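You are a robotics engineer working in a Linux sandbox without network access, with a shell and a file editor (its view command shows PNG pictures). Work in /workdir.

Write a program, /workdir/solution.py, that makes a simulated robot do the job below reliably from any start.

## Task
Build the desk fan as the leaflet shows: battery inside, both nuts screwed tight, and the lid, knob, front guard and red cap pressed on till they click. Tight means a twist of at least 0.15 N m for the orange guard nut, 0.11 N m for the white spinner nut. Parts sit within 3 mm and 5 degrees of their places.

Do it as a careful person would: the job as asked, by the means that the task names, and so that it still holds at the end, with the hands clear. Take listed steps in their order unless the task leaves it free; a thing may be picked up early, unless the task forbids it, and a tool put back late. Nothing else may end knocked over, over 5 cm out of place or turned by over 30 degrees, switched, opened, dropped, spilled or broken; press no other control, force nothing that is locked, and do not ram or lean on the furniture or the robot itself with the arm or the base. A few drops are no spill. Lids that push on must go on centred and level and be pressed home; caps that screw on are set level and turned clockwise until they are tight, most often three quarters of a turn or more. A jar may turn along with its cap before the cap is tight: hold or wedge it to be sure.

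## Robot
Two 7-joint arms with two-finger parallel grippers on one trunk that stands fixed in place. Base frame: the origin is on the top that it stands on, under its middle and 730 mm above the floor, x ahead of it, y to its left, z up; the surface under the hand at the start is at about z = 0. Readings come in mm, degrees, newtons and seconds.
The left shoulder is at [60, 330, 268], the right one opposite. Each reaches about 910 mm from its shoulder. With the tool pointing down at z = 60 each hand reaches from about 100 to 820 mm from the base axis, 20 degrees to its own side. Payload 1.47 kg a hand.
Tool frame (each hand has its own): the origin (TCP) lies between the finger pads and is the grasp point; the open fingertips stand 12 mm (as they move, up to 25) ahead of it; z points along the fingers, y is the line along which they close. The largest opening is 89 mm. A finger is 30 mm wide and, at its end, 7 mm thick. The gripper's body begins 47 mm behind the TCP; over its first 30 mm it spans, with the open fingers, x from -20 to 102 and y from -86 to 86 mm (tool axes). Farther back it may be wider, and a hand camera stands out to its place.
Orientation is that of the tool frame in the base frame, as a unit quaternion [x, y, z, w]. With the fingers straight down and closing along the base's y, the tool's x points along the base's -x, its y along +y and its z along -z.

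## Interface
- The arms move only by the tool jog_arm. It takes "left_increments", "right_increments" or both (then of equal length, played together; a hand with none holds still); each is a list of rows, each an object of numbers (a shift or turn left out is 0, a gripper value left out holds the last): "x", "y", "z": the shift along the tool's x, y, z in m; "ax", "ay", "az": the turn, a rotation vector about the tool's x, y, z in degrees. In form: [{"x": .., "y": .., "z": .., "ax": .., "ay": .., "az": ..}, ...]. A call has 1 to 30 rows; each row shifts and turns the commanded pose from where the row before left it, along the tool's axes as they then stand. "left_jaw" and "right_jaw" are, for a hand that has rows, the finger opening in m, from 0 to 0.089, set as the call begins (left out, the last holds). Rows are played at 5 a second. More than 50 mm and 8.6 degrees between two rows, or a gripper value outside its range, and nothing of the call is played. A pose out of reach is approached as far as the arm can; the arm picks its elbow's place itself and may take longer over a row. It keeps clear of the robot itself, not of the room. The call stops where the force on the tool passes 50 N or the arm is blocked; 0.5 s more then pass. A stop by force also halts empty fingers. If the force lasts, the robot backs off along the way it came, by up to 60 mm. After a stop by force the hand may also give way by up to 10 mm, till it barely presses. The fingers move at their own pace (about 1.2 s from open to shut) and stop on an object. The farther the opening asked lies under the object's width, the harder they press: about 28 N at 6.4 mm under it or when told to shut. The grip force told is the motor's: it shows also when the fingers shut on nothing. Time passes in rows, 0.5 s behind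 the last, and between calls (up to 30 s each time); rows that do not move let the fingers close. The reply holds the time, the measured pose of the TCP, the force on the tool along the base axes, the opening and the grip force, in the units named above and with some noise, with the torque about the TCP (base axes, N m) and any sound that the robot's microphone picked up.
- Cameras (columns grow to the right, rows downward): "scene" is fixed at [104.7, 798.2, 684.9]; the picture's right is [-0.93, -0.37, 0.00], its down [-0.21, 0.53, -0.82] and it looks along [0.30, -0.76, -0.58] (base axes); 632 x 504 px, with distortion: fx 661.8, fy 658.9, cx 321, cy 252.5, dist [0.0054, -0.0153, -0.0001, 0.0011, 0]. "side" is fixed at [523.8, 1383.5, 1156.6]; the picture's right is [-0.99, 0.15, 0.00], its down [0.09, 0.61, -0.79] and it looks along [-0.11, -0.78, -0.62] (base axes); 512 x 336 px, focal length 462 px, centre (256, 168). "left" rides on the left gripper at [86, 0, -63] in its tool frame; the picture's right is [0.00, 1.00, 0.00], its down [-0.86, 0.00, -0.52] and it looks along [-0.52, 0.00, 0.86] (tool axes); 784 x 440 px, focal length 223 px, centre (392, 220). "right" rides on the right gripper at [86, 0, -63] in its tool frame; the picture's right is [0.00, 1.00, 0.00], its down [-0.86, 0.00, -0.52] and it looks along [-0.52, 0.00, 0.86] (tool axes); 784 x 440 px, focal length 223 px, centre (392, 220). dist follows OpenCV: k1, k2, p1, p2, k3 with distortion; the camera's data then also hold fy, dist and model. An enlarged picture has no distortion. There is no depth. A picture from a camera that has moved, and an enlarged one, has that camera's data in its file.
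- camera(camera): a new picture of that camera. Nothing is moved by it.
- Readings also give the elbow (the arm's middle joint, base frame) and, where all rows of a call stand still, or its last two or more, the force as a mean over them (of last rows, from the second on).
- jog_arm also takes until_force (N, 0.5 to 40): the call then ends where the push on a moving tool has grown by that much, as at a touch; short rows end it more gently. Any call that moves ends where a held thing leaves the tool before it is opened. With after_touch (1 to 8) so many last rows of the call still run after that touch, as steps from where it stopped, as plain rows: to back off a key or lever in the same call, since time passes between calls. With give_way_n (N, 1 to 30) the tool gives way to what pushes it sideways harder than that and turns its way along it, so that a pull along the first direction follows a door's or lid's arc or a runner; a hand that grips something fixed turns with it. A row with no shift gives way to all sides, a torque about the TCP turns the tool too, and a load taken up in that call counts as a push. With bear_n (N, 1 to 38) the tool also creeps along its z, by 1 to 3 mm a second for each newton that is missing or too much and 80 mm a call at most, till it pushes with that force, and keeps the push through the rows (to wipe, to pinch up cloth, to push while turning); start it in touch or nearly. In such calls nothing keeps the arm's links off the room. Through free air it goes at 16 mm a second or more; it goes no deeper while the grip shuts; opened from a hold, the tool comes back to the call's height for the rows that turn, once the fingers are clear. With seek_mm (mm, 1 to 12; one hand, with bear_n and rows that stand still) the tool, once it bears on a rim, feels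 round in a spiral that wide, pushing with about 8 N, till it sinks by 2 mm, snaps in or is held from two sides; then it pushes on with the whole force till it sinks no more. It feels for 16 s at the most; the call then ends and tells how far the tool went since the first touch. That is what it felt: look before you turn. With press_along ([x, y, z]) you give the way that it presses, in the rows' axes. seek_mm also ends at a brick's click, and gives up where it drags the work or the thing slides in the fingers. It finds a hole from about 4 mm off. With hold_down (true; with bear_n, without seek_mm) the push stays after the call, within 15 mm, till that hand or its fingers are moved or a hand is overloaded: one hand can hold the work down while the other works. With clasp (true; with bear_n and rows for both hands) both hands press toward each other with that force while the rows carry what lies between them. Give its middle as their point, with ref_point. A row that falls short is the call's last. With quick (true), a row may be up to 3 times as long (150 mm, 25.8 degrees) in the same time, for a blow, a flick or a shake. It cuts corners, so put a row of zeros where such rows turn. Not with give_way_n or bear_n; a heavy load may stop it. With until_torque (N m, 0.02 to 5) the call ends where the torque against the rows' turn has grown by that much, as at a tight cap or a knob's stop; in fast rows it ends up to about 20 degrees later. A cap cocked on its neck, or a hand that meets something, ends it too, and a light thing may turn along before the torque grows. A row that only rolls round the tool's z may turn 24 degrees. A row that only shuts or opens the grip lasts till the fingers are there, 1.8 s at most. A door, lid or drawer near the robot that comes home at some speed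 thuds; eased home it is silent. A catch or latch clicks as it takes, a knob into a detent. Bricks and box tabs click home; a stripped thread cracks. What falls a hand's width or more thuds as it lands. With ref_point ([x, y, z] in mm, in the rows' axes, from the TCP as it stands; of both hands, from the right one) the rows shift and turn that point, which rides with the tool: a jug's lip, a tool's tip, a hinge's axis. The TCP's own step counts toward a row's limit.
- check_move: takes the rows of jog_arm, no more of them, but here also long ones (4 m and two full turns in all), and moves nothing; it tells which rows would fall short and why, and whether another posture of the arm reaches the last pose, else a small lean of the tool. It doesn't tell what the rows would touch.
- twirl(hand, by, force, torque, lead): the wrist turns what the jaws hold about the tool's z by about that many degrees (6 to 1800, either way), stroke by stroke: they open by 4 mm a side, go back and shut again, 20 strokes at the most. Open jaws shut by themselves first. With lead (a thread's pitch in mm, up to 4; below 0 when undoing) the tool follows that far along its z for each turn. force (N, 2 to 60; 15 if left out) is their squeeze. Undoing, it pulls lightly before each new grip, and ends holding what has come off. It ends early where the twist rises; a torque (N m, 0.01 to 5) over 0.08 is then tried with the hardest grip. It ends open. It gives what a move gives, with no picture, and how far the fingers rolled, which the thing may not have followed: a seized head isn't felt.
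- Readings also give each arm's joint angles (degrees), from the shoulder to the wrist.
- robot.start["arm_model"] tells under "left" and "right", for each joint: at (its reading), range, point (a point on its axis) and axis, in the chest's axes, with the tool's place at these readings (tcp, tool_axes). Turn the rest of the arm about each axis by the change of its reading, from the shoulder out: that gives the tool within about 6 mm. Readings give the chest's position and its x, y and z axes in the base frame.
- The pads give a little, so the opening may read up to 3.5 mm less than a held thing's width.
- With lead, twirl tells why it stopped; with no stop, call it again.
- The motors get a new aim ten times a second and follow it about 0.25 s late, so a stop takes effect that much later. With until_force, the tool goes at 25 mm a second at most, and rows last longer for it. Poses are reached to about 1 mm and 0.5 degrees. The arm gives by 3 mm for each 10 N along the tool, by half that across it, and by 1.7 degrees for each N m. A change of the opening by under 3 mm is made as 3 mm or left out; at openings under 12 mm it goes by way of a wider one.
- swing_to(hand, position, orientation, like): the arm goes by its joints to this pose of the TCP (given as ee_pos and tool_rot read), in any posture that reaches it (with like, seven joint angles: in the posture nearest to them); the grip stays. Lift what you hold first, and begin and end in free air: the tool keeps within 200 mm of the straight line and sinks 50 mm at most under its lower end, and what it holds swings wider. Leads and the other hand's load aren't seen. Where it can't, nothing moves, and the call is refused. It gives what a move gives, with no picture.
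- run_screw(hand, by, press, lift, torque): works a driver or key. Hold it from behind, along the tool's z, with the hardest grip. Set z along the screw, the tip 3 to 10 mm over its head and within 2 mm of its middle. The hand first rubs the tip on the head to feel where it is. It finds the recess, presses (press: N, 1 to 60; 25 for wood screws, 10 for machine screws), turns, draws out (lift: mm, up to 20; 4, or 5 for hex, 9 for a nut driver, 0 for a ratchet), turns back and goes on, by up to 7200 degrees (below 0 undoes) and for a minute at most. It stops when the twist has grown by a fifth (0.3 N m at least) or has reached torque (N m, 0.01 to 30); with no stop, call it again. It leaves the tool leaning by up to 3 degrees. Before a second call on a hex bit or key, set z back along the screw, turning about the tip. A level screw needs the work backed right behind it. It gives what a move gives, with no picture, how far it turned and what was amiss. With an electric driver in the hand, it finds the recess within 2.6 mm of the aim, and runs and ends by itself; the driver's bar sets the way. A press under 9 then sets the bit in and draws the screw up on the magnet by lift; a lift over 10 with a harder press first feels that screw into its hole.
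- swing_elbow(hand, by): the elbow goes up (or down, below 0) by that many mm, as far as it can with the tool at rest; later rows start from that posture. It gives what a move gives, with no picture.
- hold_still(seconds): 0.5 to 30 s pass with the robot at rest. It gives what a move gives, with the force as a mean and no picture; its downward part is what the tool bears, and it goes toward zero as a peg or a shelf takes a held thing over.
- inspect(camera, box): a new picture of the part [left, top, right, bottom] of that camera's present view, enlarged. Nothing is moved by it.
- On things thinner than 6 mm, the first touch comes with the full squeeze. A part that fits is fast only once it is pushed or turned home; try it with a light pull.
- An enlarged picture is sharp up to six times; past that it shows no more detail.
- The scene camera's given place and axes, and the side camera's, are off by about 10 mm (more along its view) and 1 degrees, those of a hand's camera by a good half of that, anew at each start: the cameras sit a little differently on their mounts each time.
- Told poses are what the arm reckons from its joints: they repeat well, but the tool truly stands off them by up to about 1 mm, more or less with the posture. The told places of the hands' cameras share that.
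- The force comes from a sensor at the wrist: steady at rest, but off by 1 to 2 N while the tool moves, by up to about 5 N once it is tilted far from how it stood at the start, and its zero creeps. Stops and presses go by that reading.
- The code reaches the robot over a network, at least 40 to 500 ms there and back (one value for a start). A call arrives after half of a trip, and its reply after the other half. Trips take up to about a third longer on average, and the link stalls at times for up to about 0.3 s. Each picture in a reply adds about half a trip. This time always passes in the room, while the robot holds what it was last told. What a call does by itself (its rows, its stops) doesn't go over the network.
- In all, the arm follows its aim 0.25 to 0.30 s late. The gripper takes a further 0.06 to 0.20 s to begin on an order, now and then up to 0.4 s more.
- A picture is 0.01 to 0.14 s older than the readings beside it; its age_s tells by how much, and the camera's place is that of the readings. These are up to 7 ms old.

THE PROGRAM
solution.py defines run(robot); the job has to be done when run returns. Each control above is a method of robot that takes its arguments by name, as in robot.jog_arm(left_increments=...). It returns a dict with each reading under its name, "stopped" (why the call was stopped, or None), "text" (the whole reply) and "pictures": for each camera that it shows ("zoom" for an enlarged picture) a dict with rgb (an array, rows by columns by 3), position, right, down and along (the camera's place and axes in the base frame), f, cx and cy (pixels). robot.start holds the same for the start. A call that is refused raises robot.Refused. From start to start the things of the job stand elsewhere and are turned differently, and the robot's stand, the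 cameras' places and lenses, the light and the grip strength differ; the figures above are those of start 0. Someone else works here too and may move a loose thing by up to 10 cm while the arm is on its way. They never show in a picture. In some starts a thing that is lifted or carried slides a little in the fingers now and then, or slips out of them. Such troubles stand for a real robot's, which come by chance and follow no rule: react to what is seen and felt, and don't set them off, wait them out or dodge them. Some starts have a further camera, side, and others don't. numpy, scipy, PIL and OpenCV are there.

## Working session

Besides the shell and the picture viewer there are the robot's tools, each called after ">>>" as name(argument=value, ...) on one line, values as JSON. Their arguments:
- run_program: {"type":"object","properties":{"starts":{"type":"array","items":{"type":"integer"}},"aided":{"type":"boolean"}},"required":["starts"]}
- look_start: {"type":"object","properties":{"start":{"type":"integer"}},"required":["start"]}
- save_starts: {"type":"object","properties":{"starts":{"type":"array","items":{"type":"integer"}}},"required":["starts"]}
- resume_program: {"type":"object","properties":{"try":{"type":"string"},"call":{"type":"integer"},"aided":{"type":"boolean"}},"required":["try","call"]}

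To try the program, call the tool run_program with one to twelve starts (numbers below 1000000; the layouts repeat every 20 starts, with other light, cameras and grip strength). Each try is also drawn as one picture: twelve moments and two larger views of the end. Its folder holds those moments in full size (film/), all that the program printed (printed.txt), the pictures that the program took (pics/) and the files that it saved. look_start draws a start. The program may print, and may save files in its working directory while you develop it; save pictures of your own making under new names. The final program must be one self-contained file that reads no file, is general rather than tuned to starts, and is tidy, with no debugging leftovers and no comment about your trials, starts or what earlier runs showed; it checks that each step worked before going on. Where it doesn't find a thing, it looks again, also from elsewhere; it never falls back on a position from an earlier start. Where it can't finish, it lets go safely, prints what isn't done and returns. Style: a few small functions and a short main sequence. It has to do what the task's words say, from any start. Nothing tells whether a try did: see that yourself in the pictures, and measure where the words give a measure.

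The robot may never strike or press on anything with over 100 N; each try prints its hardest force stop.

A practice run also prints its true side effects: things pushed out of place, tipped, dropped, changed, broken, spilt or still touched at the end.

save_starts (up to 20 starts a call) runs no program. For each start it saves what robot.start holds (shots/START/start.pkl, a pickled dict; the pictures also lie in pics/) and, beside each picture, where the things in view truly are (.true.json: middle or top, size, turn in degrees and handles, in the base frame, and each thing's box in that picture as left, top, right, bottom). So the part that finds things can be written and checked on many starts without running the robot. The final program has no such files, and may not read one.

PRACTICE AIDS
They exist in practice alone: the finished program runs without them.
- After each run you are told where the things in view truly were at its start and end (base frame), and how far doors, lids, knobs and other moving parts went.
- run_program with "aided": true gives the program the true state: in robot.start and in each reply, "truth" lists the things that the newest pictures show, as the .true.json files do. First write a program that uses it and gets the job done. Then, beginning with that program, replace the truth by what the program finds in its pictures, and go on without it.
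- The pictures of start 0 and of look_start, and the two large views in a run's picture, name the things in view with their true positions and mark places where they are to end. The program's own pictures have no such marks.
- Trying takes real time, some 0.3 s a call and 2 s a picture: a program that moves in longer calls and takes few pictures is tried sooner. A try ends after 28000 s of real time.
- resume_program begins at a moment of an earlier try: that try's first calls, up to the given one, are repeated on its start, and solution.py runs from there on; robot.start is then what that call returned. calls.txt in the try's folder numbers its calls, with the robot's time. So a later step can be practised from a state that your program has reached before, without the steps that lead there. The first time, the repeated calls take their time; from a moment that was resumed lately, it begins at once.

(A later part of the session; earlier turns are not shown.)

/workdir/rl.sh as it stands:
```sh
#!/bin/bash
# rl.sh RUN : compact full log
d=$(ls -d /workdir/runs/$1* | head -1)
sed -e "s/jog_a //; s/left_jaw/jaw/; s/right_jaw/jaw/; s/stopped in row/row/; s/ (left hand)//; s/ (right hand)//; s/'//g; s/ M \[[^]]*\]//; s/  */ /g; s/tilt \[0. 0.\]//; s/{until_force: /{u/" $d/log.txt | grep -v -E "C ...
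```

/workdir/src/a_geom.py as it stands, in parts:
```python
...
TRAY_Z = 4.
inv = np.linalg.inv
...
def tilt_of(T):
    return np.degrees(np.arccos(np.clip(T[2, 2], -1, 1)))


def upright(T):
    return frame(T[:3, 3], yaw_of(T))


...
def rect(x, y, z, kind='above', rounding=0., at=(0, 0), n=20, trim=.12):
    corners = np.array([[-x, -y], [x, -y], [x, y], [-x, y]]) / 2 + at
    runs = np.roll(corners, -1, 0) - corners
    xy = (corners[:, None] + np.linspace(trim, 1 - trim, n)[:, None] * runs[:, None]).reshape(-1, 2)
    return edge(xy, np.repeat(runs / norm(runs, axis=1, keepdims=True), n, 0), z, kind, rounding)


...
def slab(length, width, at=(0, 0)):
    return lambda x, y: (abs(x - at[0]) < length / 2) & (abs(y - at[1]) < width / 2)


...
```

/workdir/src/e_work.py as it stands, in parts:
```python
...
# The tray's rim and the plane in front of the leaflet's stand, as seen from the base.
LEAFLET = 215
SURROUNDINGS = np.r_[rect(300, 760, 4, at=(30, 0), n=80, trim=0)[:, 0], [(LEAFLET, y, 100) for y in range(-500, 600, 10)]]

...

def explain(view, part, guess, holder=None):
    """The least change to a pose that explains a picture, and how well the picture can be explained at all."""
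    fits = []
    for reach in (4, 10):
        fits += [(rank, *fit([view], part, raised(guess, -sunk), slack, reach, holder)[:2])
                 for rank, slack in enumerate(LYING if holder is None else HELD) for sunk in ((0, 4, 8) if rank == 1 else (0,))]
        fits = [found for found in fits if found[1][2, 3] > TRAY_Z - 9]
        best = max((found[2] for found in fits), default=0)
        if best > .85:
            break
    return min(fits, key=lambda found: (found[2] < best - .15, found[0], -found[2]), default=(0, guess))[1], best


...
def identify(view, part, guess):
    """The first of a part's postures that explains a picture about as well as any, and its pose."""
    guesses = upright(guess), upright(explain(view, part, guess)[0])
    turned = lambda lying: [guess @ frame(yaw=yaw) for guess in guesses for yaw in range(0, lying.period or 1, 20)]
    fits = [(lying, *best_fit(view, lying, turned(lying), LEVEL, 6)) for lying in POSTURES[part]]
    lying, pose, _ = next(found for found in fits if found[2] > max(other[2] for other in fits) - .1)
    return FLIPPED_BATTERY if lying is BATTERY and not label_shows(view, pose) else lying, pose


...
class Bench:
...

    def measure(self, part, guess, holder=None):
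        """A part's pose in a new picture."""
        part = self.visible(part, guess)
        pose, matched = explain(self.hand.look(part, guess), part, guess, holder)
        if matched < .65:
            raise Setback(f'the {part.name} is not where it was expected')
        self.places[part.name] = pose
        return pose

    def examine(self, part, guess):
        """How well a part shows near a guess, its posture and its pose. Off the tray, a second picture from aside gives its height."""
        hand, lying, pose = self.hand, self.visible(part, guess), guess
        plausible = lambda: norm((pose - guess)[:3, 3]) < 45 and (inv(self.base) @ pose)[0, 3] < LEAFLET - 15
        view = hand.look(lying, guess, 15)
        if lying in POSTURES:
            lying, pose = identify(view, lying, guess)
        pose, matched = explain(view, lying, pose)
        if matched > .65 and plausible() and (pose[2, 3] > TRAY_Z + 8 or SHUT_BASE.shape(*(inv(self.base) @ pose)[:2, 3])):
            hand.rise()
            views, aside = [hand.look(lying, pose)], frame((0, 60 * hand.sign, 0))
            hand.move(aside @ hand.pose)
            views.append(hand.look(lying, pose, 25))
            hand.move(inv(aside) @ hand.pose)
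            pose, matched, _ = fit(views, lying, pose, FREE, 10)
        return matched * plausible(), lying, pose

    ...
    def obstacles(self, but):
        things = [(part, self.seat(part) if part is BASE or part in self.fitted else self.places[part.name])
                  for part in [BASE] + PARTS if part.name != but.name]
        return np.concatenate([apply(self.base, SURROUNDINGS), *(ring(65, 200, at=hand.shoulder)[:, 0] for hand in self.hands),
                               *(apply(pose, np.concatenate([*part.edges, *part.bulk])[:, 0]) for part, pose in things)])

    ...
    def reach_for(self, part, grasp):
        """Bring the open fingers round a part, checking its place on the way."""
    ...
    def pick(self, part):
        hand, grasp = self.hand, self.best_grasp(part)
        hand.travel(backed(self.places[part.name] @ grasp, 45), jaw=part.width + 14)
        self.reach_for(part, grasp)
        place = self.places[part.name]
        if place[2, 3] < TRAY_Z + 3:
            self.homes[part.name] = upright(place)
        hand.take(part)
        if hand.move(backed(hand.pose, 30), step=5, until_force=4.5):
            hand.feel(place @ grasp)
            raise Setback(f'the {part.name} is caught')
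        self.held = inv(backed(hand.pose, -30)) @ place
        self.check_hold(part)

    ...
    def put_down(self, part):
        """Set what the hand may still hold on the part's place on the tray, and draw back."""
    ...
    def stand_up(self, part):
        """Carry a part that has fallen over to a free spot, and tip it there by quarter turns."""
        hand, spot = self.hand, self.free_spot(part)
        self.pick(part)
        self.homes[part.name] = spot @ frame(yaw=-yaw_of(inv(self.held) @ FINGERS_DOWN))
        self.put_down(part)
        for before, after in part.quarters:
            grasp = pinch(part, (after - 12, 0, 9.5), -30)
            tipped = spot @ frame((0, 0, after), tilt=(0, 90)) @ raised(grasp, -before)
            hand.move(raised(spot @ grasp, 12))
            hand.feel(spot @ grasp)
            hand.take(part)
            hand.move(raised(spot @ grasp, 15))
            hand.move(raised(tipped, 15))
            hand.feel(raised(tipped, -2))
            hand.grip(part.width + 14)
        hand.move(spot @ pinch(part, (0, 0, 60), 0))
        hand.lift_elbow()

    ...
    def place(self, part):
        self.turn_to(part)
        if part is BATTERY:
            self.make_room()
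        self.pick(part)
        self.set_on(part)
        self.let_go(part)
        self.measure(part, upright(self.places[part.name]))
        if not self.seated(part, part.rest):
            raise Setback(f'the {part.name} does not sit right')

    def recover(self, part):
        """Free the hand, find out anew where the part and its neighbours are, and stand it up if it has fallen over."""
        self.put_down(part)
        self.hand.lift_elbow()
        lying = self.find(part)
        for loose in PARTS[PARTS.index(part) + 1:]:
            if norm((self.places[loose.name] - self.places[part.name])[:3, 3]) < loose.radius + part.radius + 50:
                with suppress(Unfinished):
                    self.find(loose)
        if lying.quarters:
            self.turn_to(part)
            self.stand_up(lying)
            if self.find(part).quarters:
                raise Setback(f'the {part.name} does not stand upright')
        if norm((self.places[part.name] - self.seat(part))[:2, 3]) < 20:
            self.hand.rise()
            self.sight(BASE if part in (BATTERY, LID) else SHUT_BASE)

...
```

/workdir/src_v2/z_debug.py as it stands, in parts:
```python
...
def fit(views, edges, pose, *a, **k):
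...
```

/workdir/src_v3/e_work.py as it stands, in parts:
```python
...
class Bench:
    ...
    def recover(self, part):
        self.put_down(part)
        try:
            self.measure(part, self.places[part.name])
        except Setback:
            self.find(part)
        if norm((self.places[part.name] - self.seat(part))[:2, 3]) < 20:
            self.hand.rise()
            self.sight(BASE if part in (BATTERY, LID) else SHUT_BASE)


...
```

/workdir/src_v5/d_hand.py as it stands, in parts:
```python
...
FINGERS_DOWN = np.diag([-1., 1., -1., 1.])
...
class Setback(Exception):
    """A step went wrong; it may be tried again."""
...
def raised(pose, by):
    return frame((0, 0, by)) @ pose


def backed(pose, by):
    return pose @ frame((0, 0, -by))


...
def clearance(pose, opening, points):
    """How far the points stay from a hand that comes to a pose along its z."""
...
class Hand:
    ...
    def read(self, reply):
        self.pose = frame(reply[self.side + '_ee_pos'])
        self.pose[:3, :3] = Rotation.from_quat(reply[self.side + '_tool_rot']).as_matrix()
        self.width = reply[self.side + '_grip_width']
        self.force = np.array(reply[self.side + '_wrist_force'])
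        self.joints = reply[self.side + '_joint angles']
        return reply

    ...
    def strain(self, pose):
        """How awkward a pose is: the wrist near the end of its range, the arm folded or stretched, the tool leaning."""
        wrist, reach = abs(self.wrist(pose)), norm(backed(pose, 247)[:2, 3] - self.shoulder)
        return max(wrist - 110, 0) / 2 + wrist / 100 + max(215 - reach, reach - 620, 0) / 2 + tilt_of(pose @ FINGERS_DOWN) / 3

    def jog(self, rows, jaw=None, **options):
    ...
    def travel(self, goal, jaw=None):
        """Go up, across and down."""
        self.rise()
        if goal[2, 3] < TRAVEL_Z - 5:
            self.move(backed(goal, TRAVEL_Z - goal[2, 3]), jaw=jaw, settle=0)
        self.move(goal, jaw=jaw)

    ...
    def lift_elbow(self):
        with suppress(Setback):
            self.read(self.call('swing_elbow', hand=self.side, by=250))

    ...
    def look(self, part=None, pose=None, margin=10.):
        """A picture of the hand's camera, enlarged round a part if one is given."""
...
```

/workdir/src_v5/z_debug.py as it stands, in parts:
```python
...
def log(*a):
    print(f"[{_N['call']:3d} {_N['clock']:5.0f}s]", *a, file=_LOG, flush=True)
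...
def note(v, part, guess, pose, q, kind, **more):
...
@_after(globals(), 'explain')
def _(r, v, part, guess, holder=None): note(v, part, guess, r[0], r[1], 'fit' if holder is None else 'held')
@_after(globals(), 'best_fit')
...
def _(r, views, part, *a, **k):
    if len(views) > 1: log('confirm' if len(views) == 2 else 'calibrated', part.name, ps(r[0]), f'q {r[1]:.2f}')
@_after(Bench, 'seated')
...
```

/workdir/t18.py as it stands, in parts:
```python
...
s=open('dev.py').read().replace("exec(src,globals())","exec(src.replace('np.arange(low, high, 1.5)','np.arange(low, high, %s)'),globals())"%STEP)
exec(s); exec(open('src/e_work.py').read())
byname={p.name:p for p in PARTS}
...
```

```bash
cd /workdir && ./rl.sh 032_start23 138 180 150 | grep -v posture; ./rl.sh 032_start30 100 150 150 | grep -v -E "posture|jaw"
```

```text
[138 350s] l -> [336.6, -6.7, 288.0] y0.1 t0.4 j [-10, 116, -124] el [93, 342, 564] w 51.3 0.0 F [-0.3, 0.2, 0.6] 
[138 350s] confirm battery [273.69 14.17 21.09] yaw 89.9 tilt [3.58 1.42] q 1.00
[138 350s] FOUND battery 0 [273.69 14.17 21.09] yaw 89.9 tilt [3.58 1.42]
[139 350s] fit blade [298.07 163.05 4. ] yaw -0.3  q 0.95 moved [-0.22 -0.15 0. ] T [293.0, 153.0, 15.0] -120.0 0
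[139 350s] FOUND blade 0 [298.07 163.05 4. ] yaw -0.3 
[140 350s] sight base [336.15 -6.98 4. ] yaw 0.1  q 0.79 moved [-0.14 0.16 0. ] T [337.0, -8.0, 85.0] -90.0 0
[140 350s] seat [-0.81 -0.61 7.59] 3.8
[140 350s] grasp [274.59 11.92 57.18] yaw 89.9 tilt [3.58 1.42] room 0.0
[140 350s] seat [-0.81 -0.61 7.59] 3.8
[140 350s] grasp [274.59 11.92 57.18] yaw 89.9 tilt [3.58 1.42] room 0.0
[141 357s] l {jaw: 0.051} -> [279.6, -0.8, 270.1] y90.0 t3.7 j [-14, 122, -28] el [78, 355, 564] w 51.3 0.1 F [-0.3, -0.1, 0.5] 
[142 359s] l {jaw: 0.051} -> [275.7, 9.7, 101.9] y90.0 t3.7 j [-2, 141, -32] el [87, 295, 562] w 51.3 0.1 F [-0.4, -0.2, 0.8] 
[143 359s] fit battery [274.44 13.72 13.65] yaw 89.6 tilt [3.58 1.42] q 0.98 moved [ 0.75 -0.46 -7.43] T [276.0, 14.0, 23.0] -91.0 0
[144 364s] l {u6} -> [275.9, 10.2, 65.0] y89.5 t4.0 j [4, 142, -36] el [93, 266, 557] w 51.3 0.1 F [-0.4, -0.2, 0.7] 
[145 366s] l {u6} -> [275.8, 10.2, 65.0] y89.6 t4.2 j [4, 142, -35] el [93, 266, 557] w 51.3 0.0 F [-0.4, -0.4, 0.7] 
[146 368s] l {u4.5} -> [275.4, 10.6, 59.9] y89.6 t4.2 j [5, 142, -35] el [93, 262, 556] w 51.3 0.1 F [-1.2, 0.3, 1.6] row 5: TOUCH 
[146 368s] setback the fingers met something beside the battery
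[146 368s] SETBACK the fingers met something beside the battery
[147 371s] l {jaw: 0.0513} -> [275.5, 10.4, 60.0] y89.6 t4.2 j [5, 142, -35] el [93, 262, 556] w 51.3 0.1 F [-1.7, 0.0, 1.6] 
[148 373s] l -> [275.9, 9.3, 84.7] y89.6 t4.2 j [1, 141, -33] el [90, 281, 560] w 51.3 0.2 F [-0.5, -0.2, 0.3] 
[149 375s] l {jaw: 0.051} -> [276.2, 8.2, 105.1] y89.5 t3.7 j [-2, 140, -33] el [87, 296, 563] w 51.3 0.1 F [-0.6, 0.1, 0.9] 
[150 376s] swing l {hand: left, by: 250} -> [276.2, 8.2, 105.0] y89.5 t3.7 j [-2, 140, -33] el [87, 296, 562] w 51.3 0.1 F [-0.5, 0.0, 0.8] [left hand
[151 376s] fit battery [274.64 13.86 13.66] yaw 89.7 tilt [3.58 1.42] q 0.98 moved [0.2 0.14 0. ] T [276.0, 14.0, 23.0] -91.0 0
[152 380s] l -> [280.4, -2.1, 269.0] y89.4 t3.7 j [-13, 122, -30] el [72, 350, 565] w 51.3 0.1 F [-0.4, -0.2, 0.7] 
[154 383s] l -> [280.2, 57.8, 269.4] y89.4 t3.7 j [-24, 131, -31] el [62, 405, 556] w 51.3 0.1 F [-0.6, -0.3, 0.6] 
[156 386s] l -> [280.3, -2.1, 269.4] y89.4 t3.7 j [-13, 122, -30] el [74, 350, 565] w 51.3 0.1 F [-0.5, -0.3, 0.6] 
[156 386s] confirm battery [274.75 15.41 12.94] yaw 90.1 tilt [-11.07 0.38] q 0.95
[156 386s] FOUND battery 0 [274.75 15.41 12.94] yaw 90.1 tilt [-11.07 0.38]
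[157 386s] fit blade [298.04 163.17 4. ] yaw -0.2  q 0.95 moved [-0.03 0.12 0. ] T [293.0, 153.0, 15.0] -120.0 0
[157 386s] FOUND blade 0 [298.04 163.17 4. ] yaw -0.2 
[158 386s] sight base [335.95 -6.63 4. ] yaw 0.1  q 0.78 moved [-0.2 0.34 0. ] T [337.0, -8.0, 85.0] -90.0 0
[158 386s] seat [ 0.45 0.28 -0.56] 11.1
[158 386s] grasp [275.02 16.51 51.17] yaw 90.1 tilt [3.93 0.41] room -0.1
[158 386s] seat [ 0.45 0.28 -0.56] 11.1
[158 386s] grasp [275.02 16.51 51.17] yaw 90.1 tilt [3.93 0.41] room -0.1
[159 390s] l {jaw: 0.051} -> [277.6, 1.2, 269.5] y90.1 t4.3 j [-14, 123, -28] el [73, 353, 565] w 51.3 0.1 F [-0.5, -0.2, 0.5] 
[160 393s] l {jaw: 0.051} -> [275.0, 13.7, 95.8] y90.0 t4.1 j [-2, 142, -31] el [87, 294, 562] w 51.3 0.1 F [-0.5, -0.1, 0.6] 
[161 393s] fit battery [274.93 20.32 11.98] yaw 89.7 tilt [-11.07 0.38] q 1.00 moved [ 0.18 4.91 -0.96] T [276.0, 14.0, 23.0] -91.0 0
[162 398s] l {u6} -> [275.8, 19.5, 65.1] y90.0 t4.1 j [2, 144, -32] el [92, 275, 559] w 51.3 0.0 F [-0.4, -0.1, 0.7] 
[163 400s] l {u6} -> [275.6, 20.9, 65.4] y89.5 t3.4 j [2, 145, -33] el [92, 278, 559] w 51.3 0.1 F [-0.6, -0.3, 0.5] 
[164 402s] l {u6} -> [275.6, 20.8, 65.4] y89.5 t4.1 j [2, 144, -33] el [92, 276, 559] w 51.3 0.1 F [-0.6, -0.3, 0.5] 
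[165 404s] l {u6} -> [274.8, 20.2, 65.2] y89.5 t4.2 j [2, 144, -32] el [92, 276, 559] w 51.3 0.0 F [-0.7, -0.3, 0.7] 
[166 406s] l {u6} -> [274.8, 20.3, 65.1] y90.0 t4.2 j [2, 144, -32] el [92, 276, 559] w 51.3 0.0 F [-0.6, -0.2, 0.7] 
[167 408s] l {u4.5} -> [275.6, 20.4, 60.1] y90.0 t3.7 j [3, 145, -32] el [93, 273, 558] w 51.3 0.0 F [-1.7, 0.1, 1.1] row 5: TOUCH 
[167 408s] setback the fingers met something beside the battery
[167 408s] SETBACK the fingers met something beside the battery
[168 411s] l {jaw: 0.0513} -> [275.4, 20.2, 60.4] y89.9 t3.7 j [3, 145, -32] el [93, 273, 558] w 51.3 0.0 F [-1.4, -1.0, 1.7] 
[169 413s] l -> [275.5, 19.4, 85.0] y90.0 t3.7 j [-1, 144, -31] el [88, 292, 562] w 51.3 0.2 F [-0.6, -0.4, 0.6] 
[170 415s] l {jaw: 0.051} -> [275.3, 17.5, 104.6] y90.0 t3.7 j [-4, 143, -30] el [84, 304, 564] w 51.3 0.1 F [-0.4, -0.2, 0.7] 
[171 416s] swing l {hand: left, by: 250} -> [275.4, 17.5, 104.6] y90.0 t3.7 j [-4, 143, -30] el [84, 304, 564] w 51.3 0.1 F [-0.4, -0.1, 0.8] [left ha
[172 416s] fit battery [274.85 19.68 12.11] yaw 89.7 tilt [-11.07 0.38] q 1.00 moved [-0.08 -0.64 0.13] T [276.0, 14.0, 23.0] -91.0 0
[173 420s] l -> [276.1, 7.3, 270.0] y89.5 t3.6 j [-15, 124, -29] el [64, 359, 564] w 51.3 0.1 F [-0.6, -0.2, 0.6] 
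[175 423s] l -> [275.9, 67.2, 270.1] y89.5 t3.6 j [-26, 133, -31] el [50, 412, 554] w 51.3 0.0 F [-0.6, -0.4, 0.6] 
[177 426s] l -> [275.4, 6.6, 269.8] y89.5 t3.6 j [-15, 124, -29] el [66, 359, 564] w 51.3 0.1 F [-0.3, -0.1, 0.6] 
[177 426s] confirm battery [275.03 14.23 14.45] yaw 89.6 tilt [-5.26 0.22] q 0.98
[177 426s] FOUND battery 0 [275.03 14.23 14.45] yaw 89.6 tilt [-5.26 0.22]
[178 426s] fit blade [298.25 162.64 4. ] yaw -0.2  q 0.95 moved [ 0.21 -0.53 0. ] T [293.0, 153.0, 15.0] -120.0 0
[178 426s] FOUND blade 0 [298.25 162.64 4. ] yaw -0.2 
[179 426s] sight base [336.25 -7.25 4. ] yaw 0.1  q 0.83 moved [ 0.3 -0.62 0. ] T [337.0, -8.0, 85.0] -90.0 0
[179 426s] seat [ 0.41 -0.32 0.95] 5.3
[179 426s] ===== lid
[179 426s] seat [ 3.22 -174.55 -29.5 ] 0.0
[180 435s] l -> [319.7, 420.2, 291.2] y-90.0 t0.0 j [-44, 141, 86] el [-104, 373, 513] w 51.3 0.0 F [-0.2, -0.3, 0.6] 
[180 435s] grasp [ 277.84 -160.01 39.42] yaw -89.8  room 49.0
[101 221s] l -> [283.3, 58.8, 288.7] y0.0 t0.3 j [-27, 130, -120] el [58, 420, 552] w 51.3 0.1 F [0.3, 0.1, 0.2] 
[103 223s] l -> [282.6, -1.3, 288.6] y0.0 t0.3 j [-16, 122, -119] el [71, 367, 563] w 51.3 0.0 F [0.7, 0.5, 0.1] 
[103 223s] confirm battery [220.42 18.4 20.1 ] yaw 89.1 tilt [-10.27 -0.05] q 1.00
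[103 223s] FOUND battery 0 [220.42 18.4 20.1 ] yaw 89.1 tilt [-10.27 -0.05]
[104 223s] fit blade [245.58 169.26 4. ] yaw -0.6  q 0.95 moved [ 0.56 -0.72 0. ] T [240.0, 161.0, 15.0] -120.0 0
[104 223s] FOUND blade 0 [245.58 169.26 4. ] yaw -0.6 
[105 223s] sight base [283.08 -0.5 4. ] yaw 0.0  q 0.85 moved [0.06 0.16 0. ] T [283.0, 0.0, 85.0] -90.0 0
[105 223s] seat [-1.05 -2.98 6.6 ] 10.3
[105 223s] grasp [220.39 24.84 55.7 ] yaw 89.1 tilt [-10.27 -0.05] room -0.6
[105 223s] seat [-1.05 -2.98 6.6 ] 10.3
[105 223s] grasp [220.39 24.84 55.7 ] yaw 89.1 tilt [-10.27 -0.05] room -0.6
[108 232s] fit battery [221.29 21.71 13.03] yaw 89.8 tilt [-10.27 -0.05] q 0.98 moved [ 0.86 3.31 -7.07] T [221.0, 22.0, 23.0] -90.0 0
[109 236s] l {u6} -> [221.1, 31.2, 63.5] y89.7 t10.4 j [-10, 163, -42] el [65, 331, 566] w 51.3 0.0 F [0.9, 0.4, 0.1] 
[110 238s] l {u6} -> [221.7, 30.6, 63.6] y89.7 t10.4 j [-10, 162, -42] el [65, 330, 566] w 51.3 0.1 F [0.8, 0.3, 0.0] 
[111 239s] l {u6} -> [220.8, 31.2, 63.6] y89.8 t10.1 j [-10, 163, -40] el [64, 330, 566] w 51.3 0.1 F [0.5, 0.4, 0.4] 
[112 241s] l {u6} -> [221.5, 30.6, 63.1] y90.2 t10.0 j [-9, 162, -41] el [66, 329, 566] w 51.3 0.0 F [0.6, 0.2, 0.4] 
[113 243s] l {u6} -> [221.5, 30.7, 63.1] y89.8 t10.5 j [-10, 162, -42] el [66, 329, 566] w 51.3 0.1 F [0.6, 0.4, 0.3] 
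[114 245s] l {u4.5} -> [221.2, 28.9, 54.6] y89.8 t10.5 j [-7, 162, -43] el [70, 319, 565] w 51.3 0.0 F [2.4, 0.2, 0.6] row 6: TOUCH 
[114 245s] setback the fingers met something beside the battery
[114 245s] SETBACK the fingers met something beside the battery
[116 249s] l -> [220.2, 33.6, 79.0] y89.8 t10.5 j [-14, 163, -40] el [55, 349, 565] w 51.3 0.0 F [0.2, 0.3, 0.1] 
[118 252s] swing l {hand: left, by: 250} -> [220.0, 37.1, 99.1] y89.8 t10.5 j [-19, 163, -38] el [43, 371, 562] w 51.3 0.0 F [0.5, -0.2, -0.2] [left h
[119 252s] fit battery [221.22 21.76 13.02] yaw 89.8 tilt [-10.27 -0.05] q 1.00 moved [-0.06 0.05 -0.01] T [221.0, 22.0, 23.0] -90.0 0
[120 255s] l -> [219.9, 68.2, 266.8] y89.8 t10.5 j [-42, 148, -36] el [-20, 464, 521] w 51.3 0.1 F [0.4, 0.2, 0.1] 
[122 257s] l -> [219.8, 127.7, 267.0] y89.8 t10.5 j [-53, 154, -40] el [-49, 503, 484] w 51.3 0.0 F [0.7, 0.4, 0.2] 
[124 259s] l -> [220.2, 67.2, 267.3] y89.8 t10.5 j [-42, 148, -36] el [-18, 465, 522] w 51.3 0.1 F [-0.2, -0.1, 0.2] 
[124 259s] confirm battery [221.11 22.27 13.38] yaw 90.2 tilt [ 9.06 -1.21] q 0.99
[124 259s] FOUND battery 0 [221.11 22.27 13.38] yaw 90.2 tilt [ 9.06 -1.21]
[125 259s] fit blade [245.63 169.09 4. ] yaw -0.6  q 0.95 moved [ 0.04 -0.17 0. ] T [240.0, 161.0, 15.0] -120.0 0
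[125 259s] FOUND blade 0 [245.63 169.09 4. ] yaw -0.6 
[126 259s] sight base [283.06 -0.77 4. ] yaw -0.0  q 0.81 moved [-0.03 -0.27 0. ] T [283.0, 0.0, 85.0] -90.0 0
[126 259s] seat [-0.35 1.13 -0.12] 9.1
[126 259s] grasp [220.29 22.5 51.62] yaw 90.1 tilt [-5.94 -1.25] room -0.5
[126 259s] seat [-0.35 1.13 -0.12] 9.1
[126 259s] grasp [220.29 22.5 51.62] yaw 90.1 tilt [-5.94 -1.25] room -0.5
[129 265s] fit battery [221.25 19.58 12.95] yaw 89.7 tilt [ 9.06 -1.21] q 0.98 moved [ 0.13 -2.69 -0.43] T [221.0, 22.0, 23.0] -90.0 0
[130 269s] l {u6} -> [220.0, 21.1, 66.4] y89.5 t6.0 j [-8, 158, -33] el [64, 318, 565] w 51.3 0.0 F [0.5, 0.0, 0.2] 
[131 271s] l {u4.5} -> [221.6, 19.5, 54.2] y89.5 t6.0 j [-5, 158, -33] el [72, 304, 564] w 51.3 0.1 F [2.0, 0.1, 1.3] row 8: TOUCH 
[131 271s] setback the fingers met something beside the battery
[131 271s] SETBACK the fingers met something beside the battery
[133 276s] l -> [220.5, 22.5, 78.2] y89.5 t6.1 j [-10, 158, -33] el [57, 329, 566] w 51.3 0.1 F [0.5, 0.1, 0.4] 
[135 278s] swing l {hand: left, by: 250} -> [220.1, 24.5, 98.0] y89.5 t6.3 j [-14, 158, -33] el [46, 348, 565] w 51.3 0.1 F [0.3, 0.2, 0.4] [left hand
[136 278s] fit battery [221.49 19.57 12.96] yaw 89.9 tilt [ 9.06 -1.21] q 0.98 moved [ 0.24 -0.01 0. ] T [221.0, 22.0, 23.0] -90.0 0
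[137 281s] l -> [216.1, 43.3, 269.8] y89.5 t6.3 j [-35, 143, -33] el [-10, 433, 538] w 51.3 0.1 F [0.7, -0.1, 0.0] 
[139 284s] l -> [216.2, 103.1, 269.8] y89.5 t6.3 j [-46, 149, -36] el [-37, 477, 508] w 51.3 0.0 F [0.5, -0.1, 0.3] 
[141 286s] l -> [216.2, 43.1, 269.6] y89.5 t6.3 j [-35, 143, -32] el [-8, 434, 539] w 51.3 0.0 F [0.4, 0.0, 0.1] 
[141 286s] confirm battery [220.25 19.47 17.75] yaw 89.8 tilt [-2.24 0.98] q 1.00
[141 286s] FOUND battery 0 [220.25 19.47 17.75] yaw 89.8 tilt [-2.24 0.98]
[142 286s] fit blade [245.35 169.12 4. ] yaw -0.6  q 0.95 moved [-0.28 0.03 0. ] T [240.0, 161.0, 15.0] -120.0 0
[142 286s] FOUND blade 0 [245.35 169.12 4. ] yaw -0.6 
[143 286s] sight base [282.95 -0.61 4. ] yaw -0.0  q 0.82 moved [-0.11 0.16 0. ] T [283.0, 0.0, 85.0] -90.0 0
[143 286s] seat [-1.11 -1.82 4.25] 2.4
[143 286s] grasp [220.86 20.89 53.89] yaw 89.8 tilt [-2.24 0.98] room -0.3
[143 286s] seat [-1.11 -1.82 4.25] 2.4
[143 286s] grasp [220.86 20.89 53.89] yaw 89.8 tilt [-2.24 0.98] room -0.3
[146 292s] fit battery [220.74 20.79 13.27] yaw 90.2 tilt [-2.24 0.98] q 1.00 moved [ 0.5 1.32 -4.48] T [221.0, 22.0, 23.0] -90.0 0
[147 295s] l {u6} -> [221.4, 22.6, 63.8] y90.2 t2.4 j [-5, 155, -32] el [70, 307, 565] w 51.3 0.0 F [0.6, 0.6, 0.1] 
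[148 297s] l {u4.5} -> [221.3, 22.8, 60.9] y90.2 t2.4 j [-5, 155, -32] el [71, 305, 564] w 51.3 0.1 F [1.0, 0.0, 0.2] row 4: TOUCH 
[148 297s] setback the fingers met something beside the battery
[148 297s] SETBACK the fingers met something beside the battery
[150 301s] l -> [221.9, 23.9, 85.3] y90.2 t2.4 j [-9, 154, -32] el [58, 325, 566] w 51.3 0.1 F [0.5, -0.1, 0.1] 
```

```bash
cd /workdir && ./rl.sh 032_start24 556 640 175 | grep -v posture | cut -c1-165
```

```text
[556 1077s] r {jaw: 0.035} -> [372.4, -53.9, 269.6] y-168.1 t8.0 j [-8, 115, 22] el [62, -296, 564] w 34.6 0.1 F [0.1, 0.1, -0.1] 
[556 1077s] setback injected drop
[556 1077s] SETBACK injected drop
[557 1079s] r {jaw: 0.034} -> [372.4, -53.9, 269.6] y-168.1 t8.0 j [-8, 115, 22] el [62, -296, 564] w 34.6 0.1 F [0.1, 0.1, -0.1] 
[558 1080s] swing r {hand: right, by: 250} -> [372.4, -53.9, 269.6] y-168.1 t8.0 j [-8, 115, 22] el [62, -296, 564] w 34.6 0.0 F [0.1, 0.0, -0.2] [right hand out of 
[559 1080s] fit spinner nut [ 398.16 -136.82 3.63] yaw 0.0  q 0.00 moved [0. 0. 0.] T [417.0, -177.0, 17.0] -124.0 86
[559 1080s] fit spinner nut 2 [ 398.16 -136.82 3.63] yaw 0.0  q 0.00 moved [0. 0. 0.] T [417.0, -177.0, 17.0] -124.0 86
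[560 1087s] r -> [283.3, -1.5, 289.5] y0.0 t0.1 j [-18, 123, -132] el [8, -327, 561] w 34.6 0.0 F [0.2, 0.2, -0.1] 
[562 1087s] fit spinner nut [ 417.42 -177.19 4. ] yaw 0.0  q 0.95 moved [-1.5 1.06 0. ] T [417.0, -177.0, 17.0] -124.0 86
[562 1087s] fit spinner nut [ 415.42 -175.56 7.08] yaw 0.0  q 0.97 moved [-0. 0.01 0. ] T [417.0, -177.0, 17.0] -124.0 86
[562 1087s] FOUND spinner nut 0 [ 415.42 -175.56 7.08] yaw 0.0 
[563 1087s] fit front guard [ 364.69 -284.84 4. ] yaw 0.0  q 0.91 moved [-0.09 -0.78 0. ] T [365.0, -285.0, 33.0] -90.0 0
[563 1087s] FOUND front guard 0 [ 364.69 -284.84 4. ] yaw 0.0 
[563 1087s] seat [ 64.8 -173.37 -146.92] 0.0
[563 1087s] grasp [ 415.42 -175.56 35.93] yaw -120.0  room 14.0
[564 1096s] r {jaw: 0.04} -> [416.2, -175.5, 269.0] y-119.8 t0.2 j [-19, 128, -44] el [12, -304, 561] w 39.5 0.0 F [-0.1, 0.3, 0.0] 
[565 1099s] r {jaw: 0.04} -> [415.1, -175.9, 81.4] y-120.0 t0.2 j [-1, 145, -37] el [104, -309, 562] w 39.5 0.0 F [0.3, 0.4, -0.1] 
[566 1099s] fit spinner nut [ 412.52 -185.18 -2.11] yaw 0.0 tilt [-18.14 0.84] q 0.75 moved [-2.9 -9.62 -9.18] T [417.0, -177.0, 17.0] -124.0 86
[566 1099s] setback the spinner nut has moved
[566 1099s] SETBACK the spinner nut has moved
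[567 1102s] r {jaw: 0.0395} -> [415.2, -175.9, 81.6] y-120.0 t0.2 j [-1, 145, -37] el [104, -309, 562] w 39.5 0.1 F [0.3, 0.3, -0.1] 
[568 1103s] r -> [415.4, -176.0, 106.5] y-120.0 t0.1 j [-5, 144, -39] el [83, -307, 564] w 39.5 0.0 F [0.3, 0.4, -0.1] 
[569 1105s] r {jaw: 0.04} -> [415.3, -175.9, 126.6] y-120.0 t0.1 j [-8, 143, -40] el [68, -306, 565] w 39.5 0.0 F [0.1, 0.3, -0.3] 
[570 1106s] swing r {hand: right, by: 250} -> [415.2, -176.0, 126.4] y-120.0 t0.2 j [-8, 143, -40] el [68, -306, 565] w 39.5 0.0 F [0.2, 0.3, -0.2] [right hand out o
[571 1106s] fit spinner nut [ 413.15 -183.34 -2.72] yaw -0.0 tilt [-18.14 0.84] q 0.71 moved [ 0.63 1.84 -0.61] T [417.0, -177.0, 17.0] -124.0 86
[571 1106s] fit spinner nut 1 [ 413.57 -180.9 -4.12] yaw 135.5  q 0.94 moved [13.27 17.62 37.42] T [417.0, -177.0, 17.0] -124.0 86
[571 1106s] FOUND spinner nut 1 [ 413.57 -180.9 -4.12] yaw 135.5 
[572 1106s] fit front guard [ 364.79 -285.24 4. ] yaw 0.0  q 0.86 moved [ 0.09 -0.4 0. ] T [365.0, -285.0, 33.0] -90.0 0
[572 1106s] FOUND front guard 0 [ 364.79 -285.24 4. ] yaw 0.0 
[572 1106s] grasp [ 406.36 -173.82 29.18] yaw 135.5 tilt [-16.82 -17.12] room -8.6
[573 1113s] r -> [414.7, -176.2, 269.8] y-120.0 t0.1 j [-20, 128, -44] el [9, -302, 560] w 39.5 0.0 F [0.0, 0.4, -0.3] 
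[574 1117s] r {jaw: 0.04} -> [335.7, -103.4, 252.9] y135.4 t24.1 j [-56, 136, 63] el [-129, -196, 455] w 39.5 0.1 F [0.8, 0.3, -0.4] 
[575 1120s] r {jaw: 0.04} -> [392.5, -155.8, 83.2] y137.4 t19.6 j [-38, 152, 53] el [-31, -167, 500] w 39.5 0.1 F [-17.8, -1.8, 44.0] 
[576 1120s] fit spinner nut 1 [ 424.77 -172.27 6.02] yaw 138.8 tilt [ 20.26 -34.92] q 0.85 moved [11.2 8.63 10.15] T [417.0, -177.0, 17.0] -124.0 86
[576 1120s] setback the spinner nut has moved
[576 1120s] SETBACK the spinner nut has moved
[577 1122s] r {jaw: 0.0395} -> [393.2, -155.8, 83.3] y137.1 t19.6 j [-38, 152, 53] el [-31, -166, 499] w 39.5 0.1 F [-15.5, -1.4, 43.0] 
[578 1124s] r -> [387.9, -154.2, 95.1] y135.1 t23.0 j [-44, 150, 59] el [-54, -155, 480] w 39.5 0.1 F [3.1, -1.7, 5.0] 
[579 1126s] r {jaw: 0.04} -> [380.4, -148.2, 111.5] y135.5 t24.1 j [-47, 150, 60] el [-72, -161, 474] w 39.5 0.0 F [0.4, 0.5, -0.4] 
[580 1127s] swing r {hand: right, by: 250} -> [380.4, -148.3, 111.3] y135.5 t24.1 j [-15, 151, 100] el [25, -277, 559] w 39.5 0.1 F [0.6, 0.5, -0.6] [right hand out 
[581 1127s] fit spinner nut [ 419.32 -171.67 2.27] yaw 138.8 tilt [ 20.26 -34.92] q 0.63 moved [-5.45 0.6 -3.75] T [417.0, -177.0, 17.0] -124.0 86
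[581 1127s] fit spinner nut 1 [ 416.59 -176.66 11.11] yaw 136.3  q 0.93 moved [0. 0. 0.] T [417.0, -177.0, 17.0] -124.0 86
[581 1127s] FOUND spinner nut 1 [ 416.59 -176.66 11.11] yaw 136.3 
[582 1127s] fit front guard [ 365.17 -285.13 4. ] yaw 0.0  q 0.95 moved [0.38 0.11 0. ] T [365.0, -285.0, 33.0] -90.0 0
[582 1127s] FOUND front guard 0 [ 365.17 -285.13 4. ] yaw 0.0 
[582 1127s] grasp [ 411.94 -172.21 43.5 ] yaw 136.3 tilt [-10.36 -10.84] room 4.7
[583 1134s] r -> [334.2, -102.9, 256.6] y135.5 t24.1 j [-32, 137, 88] el [-66, -298, 536] w 39.5 0.1 F [0.4, 0.3, -0.5] 
[584 1136s] r {jaw: 0.04} -> [369.5, -132.0, 263.7] y136.3 t15.0 j [-28, 135, 76] el [-41, -303, 547] w 39.5 0.1 F [0.5, 0.5, -0.6] 
[585 1138s] r {jaw: 0.04} -> [403.1, -163.2, 86.4] y136.2 t14.7 j [-5, 150, 92] el [78, -297, 563] w 39.5 0.1 F [0.5, 0.2, -0.1] 
[586 1138s] fit spinner nut 1 [ 418.59 -178.23 11.11] yaw 136.2  q 0.91 moved [ 2. -1.57 0. ] T [417.0, -177.0, 17.0] -124.0 86
[587 1141s] r {u6} -> [409.3, -169.0, 71.0] y136.3 t15.2 j [-1, 149, 97] el [100, -303, 562] w 39.5 0.0 F [0.2, 0.3, -0.3] 
[588 1143s] r {u6} -> [408.6, -167.9, 70.1] y136.3 t15.0 j [-1, 149, 97] el [103, -304, 561] w 39.5 0.0 F [0.3, 0.3, -0.1] 
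[589 1144s] r {u6} -> [408.8, -169.7, 70.4] y135.8 t15.2 j [-1, 149, 98] el [101, -303, 562] w 39.5 0.1 F [0.4, 0.3, -0.3] 
[590 1146s] r {u6} -> [408.3, -168.6, 71.6] y136.3 t14.7 j [-2, 149, 96] el [99, -303, 562] w 39.5 0.0 F [0.4, 0.4, -0.3] 
[591 1148s] r {u6} -> [408.5, -168.7, 70.4] y136.3 t14.9 j [-1, 149, 97] el [102, -303, 562] w 39.5 0.2 F [0.4, 0.3, -0.3] 
[592 1151s] r {u4.5} -> [414.4, -173.4, 43.4] y136.3 t15.1 j [6, 148, 107] el [138, -314, 555] w 39.5 0.0 F [0.4, 0.3, -0.3] 
[593 1151s] fit spinner nut 1 [ 417.68 -177.18 6.03] yaw 134.0  q 0.96 moved [-0.91 1.05 -5.08] T [417.0, -177.0, 17.0] -124.0 86
[593 1151s] setback the spinner nut has moved
[593 1151s] SETBACK the spinner nut has moved
[594 1154s] r {jaw: 0.0395} -> [414.4, -173.4, 43.4] y136.3 t15.1 j [6, 148, 107] el [138, -314, 555] w 39.5 0.1 F [0.3, 0.3, -0.3] 
[595 1156s] r -> [409.0, -169.6, 66.9] y136.3 t15.1 j [0, 149, 98] el [105, -304, 561] w 39.5 0.0 F [0.3, 0.5, -0.4] 
[596 1157s] r {jaw: 0.04} -> [406.1, -165.6, 86.1] y136.2 t15.2 j [-5, 149, 93] el [81, -298, 563] w 39.5 0.0 F [0.4, 0.3, -0.4] 
[597 1158s] swing r {hand: right, by: 250} -> [406.0, -165.6, 85.9] y136.2 t15.1 j [-5, 149, 93] el [81, -298, 563] w 39.5 0.0 F [0.3, 0.2, -0.4] [right hand out of 
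[598 1158s] fit spinner nut [ 414.49 -174.19 6.03] yaw 134.0  q 0.65 moved [-3.19 2.98 0. ] T [417.0, -177.0, 17.0] -124.0 86
[598 1158s] fit spinner nut 1 [ 417.87 -177.47 8.82] yaw 136.1  q 0.89 moved [0. 0. 0.] T [417.0, -177.0, 17.0] -124.0 86
[598 1158s] FOUND spinner nut 1 [ 417.87 -177.47 8.82] yaw 136.1 
[599 1158s] fit front guard [ 365.01 -285.02 4. ] yaw 0.0  q 0.93 moved [-0.15 0.11 0. ] T [365.0, -285.0, 33.0] -90.0 0
[599 1158s] FOUND front guard 0 [ 365.01 -285.02 4. ] yaw 0.0 
[599 1158s] grasp [ 413.24 -173.01 41.2 ] yaw 136.1 tilt [-10.41 -10.8 ] room 4.9
[600 1167s] r -> [370.5, -132.6, 264.3] y136.2 t15.2 j [-28, 135, 76] el [-42, -303, 546] w 39.5 0.0 F [0.3, 0.3, -0.4] 
[601 1168s] r {jaw: 0.04} -> [370.2, -131.6, 262.9] y136.3 t15.1 j [-28, 135, 76] el [-41, -302, 547] w 39.5 0.0 F [0.3, 0.3, -0.4] 
[602 1170s] r {jaw: 0.04} -> [404.3, -164.9, 85.0] y135.8 t15.1 j [-5, 149, 93] el [81, -298, 563] w 39.5 0.0 F [0.1, 0.2, -0.2] 
[603 1170s] fit spinner nut 1 [ 417.94 -177.69 8.82] yaw 136.2  q 0.93 moved [ 0.07 -0.22 0. ] T [417.0, -177.0, 17.0] -124.0 86
[604 1173s] r {u6} -> [408.3, -168.6, 68.2] y136.3 t15.0 j [0, 149, 98] el [105, -304, 561] w 39.5 0.1 F [0.4, 0.4, -0.4] 
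[605 1175s] r {u6} -> [407.6, -167.7, 68.1] y136.2 t14.7 j [-1, 149, 98] el [103, -304, 561] w 39.5 0.1 F [0.4, 0.3, -0.2] 
[606 1176s] r {u6} -> [408.2, -168.6, 67.9] y135.7 t15.2 j [0, 149, 99] el [104, -304, 561] w 39.5 0.1 F [0.4, 0.3, -0.5] 
[607 1178s] r {u6} -> [408.1, -167.6, 68.7] y136.3 t15.0 j [0, 149, 98] el [104, -304, 561] w 39.5 0.2 F [0.4, 0.3, -0.5] 
[608 1180s] r {u6} -> [408.3, -168.8, 68.7] y136.3 t14.7 j [-1, 149, 97] el [102, -303, 562] w 39.5 0.0 F [0.3, 0.5, -0.4] 
[609 1183s] r {u4.5} -> [412.6, -173.1, 40.9] y136.3 t15.1 j [7, 148, 108] el [140, -314, 554] w 39.5 0.2 F [0.4, 0.4, -0.3] 
[610 1183s] fit spinner nut 1 [ 417.6 -177.18 6.03] yaw 133.9  q 0.97 moved [-0.34 0.51 -2.79] T [417.0, -177.0, 17.0] -124.0 86
[611 1186s] r {jaw: 0.017} -> [412.5, -173.1, 40.8] y136.3 t15.1 j [7, 148, 108] el [140, -314, 554] w 25.1 20.5 F [0.2, 0.4, -0.2] 
[612 1189s] r {u4.5} -> [407.2, -167.1, 69.9] y136.3 t15.1 j [-1, 149, 98] el [101, -303, 562] w 25.1 16.6 F [0.3, 0.4, -0.6] 
[613 1189s] held spinner nut 1 [ 411.42 -171.13 34.08] yaw 136.4 tilt [-0.5 0.45] q 1.00 moved [-0.53 0.64 -0.91] T [411.0, -171.0, 46.0] -125.0 87
[614 1192s] r -> [370.3, -131.0, 263.5] y136.3 t15.1 j [-28, 135, 76] el [-41, -301, 546] w 25.1 16.4 F [0.5, 0.5, -0.4] 
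[615 1195s] r -> [213.0, -524.9, 263.7] y-170.6 t15.1 j [-78, 151, -26] el [-218, -373, 365] w 25.1 17.3 F [0.3, 0.5, -0.5] 
[616 1197s] r -> [267.3, -513.5, 60.9] y-170.6 t15.1 j [-61, 168, -15] el [-178, -427, 418] w 25.1 17.2 F [0.0, 0.6, -0.1] 
[617 1200s] r {u4.5} -> [268.2, -513.8, 37.0] y-170.6 t15.1 j [-58, 167, -12] el [-167, -444, 423] w 25.1 17.7 F [0.0, 0.5, 0.5] row 11: TOUCH 
[618 1203s] r {jaw: 0.034} -> [268.2, -513.8, 37.0] y-170.1 t14.9 j [-58, 167, -13] el [-167, -445, 423] w 33.8 0.1 F [0.2, 0.5, -0.1] 
[619 1204s] r -> [261.9, -515.2, 60.6] y-170.1 t14.9 j [-61, 168, -18] el [-182, -420, 417] w 33.8 0.1 F [0.1, 0.6, -0.5] 
[620 1206s] r {jaw: 0.04} -> [257.2, -516.3, 79.9] y-170.1 t14.9 j [-64, 168, -20] el [-192, -403, 408] w 39.9 0.1 F [0.3, 0.4, -0.4] 
[621 1209s] r -> [286.6, -510.6, 43.7] y-170.5 t30.0 j [-31, 142, 1] el [70, -496, 515] w 39.9 0.0 F [-0.1, -0.2, 0.4] 
[622 1211s] r {u4.5} -> [287.1, -509.6, 30.8] y-170.5 t30.0 j [-32, 142, 2] el [76, -505, 509] w 39.9 0.1 F [-0.1, 0.1, 0.3] 
[623 1214s] r {jaw: 0.017} -> [287.1, -509.6, 30.8] y-170.5 t30.0 j [-32, 142, 2] el [76, -505, 509] w 25.5 20.2 F [-0.1, 0.2, 0.5] 
[624 1215s] r -> [287.5, -510.6, 45.9] y-170.5 t30.0 j [-30, 142, 1] el [69, -495, 515] w 25.5 20.3 F [-0.2, 0.1, 0.0] 
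[625 1219s] r -> [255.3, -514.8, 39.6] y-170.6 t59.9 j [-78, 170, -77] el [-234, -292, 298] w 25.5 20.0 F [0.5, 1.1, -0.6] 
[626 1221s] r {u4.5} -> [256.9, -513.4, 30.8] y-170.2 t60.1 j [-79, 168, -77] el [-235, -297, 291] w 25.5 20.1 F [0.0, 1.2, -0.3] row 6: the arm was blocked [the rig
[626 1221s] setback row 6: the arm was blocked; the commanded pose is now the measured one
[626 1221s] SETBACK row 6: the arm was blocked; the commanded pose is now the measured one
[627 1223s] r {jaw: 0.034} -> [256.9, -513.4, 30.8] y-170.2 t60.1 j [-79, 168, -77] el [-235, -297, 291] w 34.6 0.0 F [0.1, 1.3, -0.3] [stops so far: 1]
[628 1224s] r -> [255.8, -513.9, 31.9] y-170.3 t60.1 j [-79, 169, -77] el [-235, -294, 292] w 34.6 0.0 F [0.6, 1.4, -0.5] row 2: the arm was blocked [the right forea
[628 1224s] setback row 2: the arm was blocked; the commanded pose is now the measured one
[628 1224s] SETBACK row 2: the arm was blocked; the commanded pose is now the measured one
[629 1226s] r {jaw: 0.0346} -> [255.8, -513.8, 32.0] y-170.3 t60.1 j [-79, 169, -77] el [-235, -294, 292] w 34.6 0.0 F [0.6, 1.3, -0.4] [stops so far: 2]
[630 1228s] r -> [249.7, -514.6, 36.5] y-170.2 t60.1 j [-78, 169, -79] el [-233, -282, 295] w 34.6 0.1 F [0.5, 1.2, -0.5] row 3: the arm was blocked [the right forea
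[630 1228s] setback row 3: the arm was blocked; the commanded pose is now the measured one
[630 1228s] SETBACK row 3: the arm was blocked; the commanded pose is now the measured one
[631 1230s] r {jaw: 0.0346} -> [249.7, -514.7, 36.5] y-170.2 t60.1 j [-78, 169, -79] el [-233, -282, 295] w 34.6 0.0 F [0.5, 1.2, -0.5] [the right forearm leant on s
[632 1231s] r -> [246.9, -515.3, 38.1] y-170.3 t60.0 j [-78, 169, -79] el [-232, -278, 296] w 34.6 0.1 F [0.5, 1.1, -0.5] row 3: the arm was blocked [the right forea
[632 1231s] setback row 3: the arm was blocked; the commanded pose is now the measured one
[633 1233s] r {jaw: 0.0346} -> [246.9, -515.3, 38.1] y-170.3 t60.0 j [-78, 169, -79] el [-232, -278, 296] w 34.6 0.0 F [0.4, 1.1, -0.5] [the right forearm leant on s
[634 1234s] r -> [235.4, -516.1, 45.9] y-170.2 t60.1 j [-78, 170, -82] el [-227, -256, 300] w 34.6 0.1 F [0.4, 1.1, -0.5] row 4: the arm was blocked [the right forea
[634 1234s] setback row 4: the arm was blocked; the commanded pose is now the measured one
[635 1235s] r -> [231.2, -517.0, 49.1] y-170.3 t60.0 j [-78, 170, -82] el [-225, -249, 301] w 34.6 0.0 F [0.2, 1.1, -0.5] row 2: the arm was blocked [the right forea
[635 1235s] setback row 2: the arm was blocked; the commanded pose is now the measured one
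[635 1235s] END real 2150
```

```bash
cd /workdir && rm -rf src_v6 && cp -r src src_v6 && python3 - <<'PY'
import re
def sub(path, old, new, n=1):
    s = open(path).read()
    assert s.count(old) >= 1, old
    if n == 1: assert s.count(old) == 1, (old, s.count(old))
    open(path, 'w').write(s.replace(old, new))
w = 'src/e_work.py'
sub(w, '''def explain(view, part, guess, holder=None):
    """The least change to a pose that explains a picture, and how well the picture can be explained at all."""
    fits = []
    for reach in (4, 10):
        fits += [(rank, *fit([view], part, raised(guess, -sunk), slack, reach, holder)[:2])
                 for rank, slack in enumerate(LYING if holder is None else HELD) for sunk in ((0, 4, 8) if rank == 1 else (0,))]
''', '''def explain(views, part, guess, holder=None):
    """The simplest pose near a guess that explains the pictures, and how well they can be explained at all."""
    fits, tries = [], zip(LYING, (upright(guess), upright(guess), guess)) if holder is None else zip(HELD, [guess] * 4)
    tries = [(rank, slack, raised(start, -sunk)) for rank, (slack, start) in enumerate(tries) for sunk in ((0, 4, 8) if rank == 1 else (0,))]
    for reach in (4, 10):
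        fits += [(rank, *fit(views, part, start, slack, reach, holder)[:2]) for rank, slack, start in tries]
''')
sub(w, 'upright(explain(view, part, guess)[0])', 'upright(explain([view], part, guess)[0])')
sub(w, 'explain(self.hand.look(part, guess), part, guess, holder)', 'explain([self.hand.look(part, guess)], part, guess, holder)')
sub(w, '''            lying, pose = identify(view, lying, guess)
        pose, matched = explain(view, lying, pose)
''', '''            lying, pose = identify(view, lying, guess)
        pose, matched = explain([view], lying, self.settled(pose))
''')
sub(w, '''            pose, matched, _ = fit(views, lying, pose, FREE, 10)
''', '''            pose, matched = explain(views, lying, pose)
''')
sub(w, '''    def measure(self, part, guess, holder=None):''', '''    def settled(self, pose):
        """A part that seems to be near the tray or the table is taken to lie on it."""
        floor = TRAY_Z * slab(*TRAY)(*(inv(self.base) @ pose)[:2, 3])
        return raised(pose, floor - pose[2, 3]) if pose[2, 3] < floor + 8 else pose

    def measure(self, part, guess, holder=None):''')
sub(w, '''LEAFLET = 215
SURROUNDINGS = np.r_[rect(300, 760, 4, at=(30, 0), n=80, trim=0)[:, 0],''', '''TRAY, LEAFLET = (300, 760, (30, 0)), 215
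SURROUNDINGS = np.r_[rect(*TRAY[:2], 4, at=TRAY[2], n=80, trim=0)[:, 0],''')
sub(w, '''        hand.travel(backed(self.places[part.name] @ grasp, 45), jaw=part.width + 14)
        self.reach_for(part, grasp)
        place =''', '''        above = backed(self.places[part.name] @ grasp, 45)
        if clearance(above, part.width + 14, self.obstacles(part)) < 0:
            raise Setback(f'there is no room to take the {part.name}')
        hand.travel(above, jaw=part.width + 14)
        self.reach_for(part, grasp)
        place =''')
sub(w, "self.measure(part, upright(self.places[part.name]))", "self.measure(part, self.places[part.name])")
sub(w, '''        self.put_down(part)
        self.hand.lift_elbow()
''', '''        self.hand.lift_elbow()
        self.put_down(part)
''')
sub('src/d_hand.py', '''        return max(wrist - 110, 0) / 2 + wrist / 100 + max(215 - reach, reach - 620, 0) / 2 + tilt_of(pose @ FINGERS_DOWN) / 3
''', '''        return (max(wrist - 110, 0) / 2 + wrist / 100 + max(215 - reach, reach - 620, 0) / 2 + max(320 - reach, 0) / 50
                + tilt_of(pose @ FINGERS_DOWN) / 3)
''')
z = 'src/z_debug.py'
sub(z, "def _(r, v, part, guess, holder=None): note(v, part, guess, r[0], r[1], 'fit' if holder is None else 'held')",
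 "def _(r, v, part, guess, holder=None): note(v[-1], part, guess, r[0], r[1], 'confirm' if len(v) > 1 else 'fit' if holder is None else 'held')")
sub(z, "if len(views) > 1: log('confirm' if len(views) == 2 else 'calibrated'", "if len(views) > 2: log('calibrated'")
PY
grep -n "leant" runs/032_start24/log.txt | head -2 | cut -c150-420; grep -l "leant" runs/02[2-9]*/log.txt runs/03*/log.txt; grep -h "grasp" runs/03[12]*/log.txt | awk '{print $NF}' | sort -n | head -30 | tr '\n' ' '
```

```text
-0.3] M [-0.05, -0.04, -0.15] stopped in row 6 (right hand): the arm was blocked ['the right forearm leant on something, up to 14 N', 'stops so far: 1']
, -0.15] stopped in row 2 (right hand): the arm was blocked ['the right forearm leant on something, up to 17 N', 'stops so far: 2']
runs/022_start24/log.txt
runs/022_start28/log.txt
runs/028_start22/log.txt
runs/030_start21/log.txt
runs/032_start24/log.txt
-25.6 -16.8 -16.0 -15.8 -15.7 -15.6 -15.6 -15.6 -15.6 -15.6 -15.6 -15.5 -15.5 -15.5 -15.5 -15.5 -15.5 -15.5 -15.5 -15.5 -15.5 -15.5 -15.5 -15.5 -15.4 -15.4 -15.4 -15.3 -15.3 -15.3 
```

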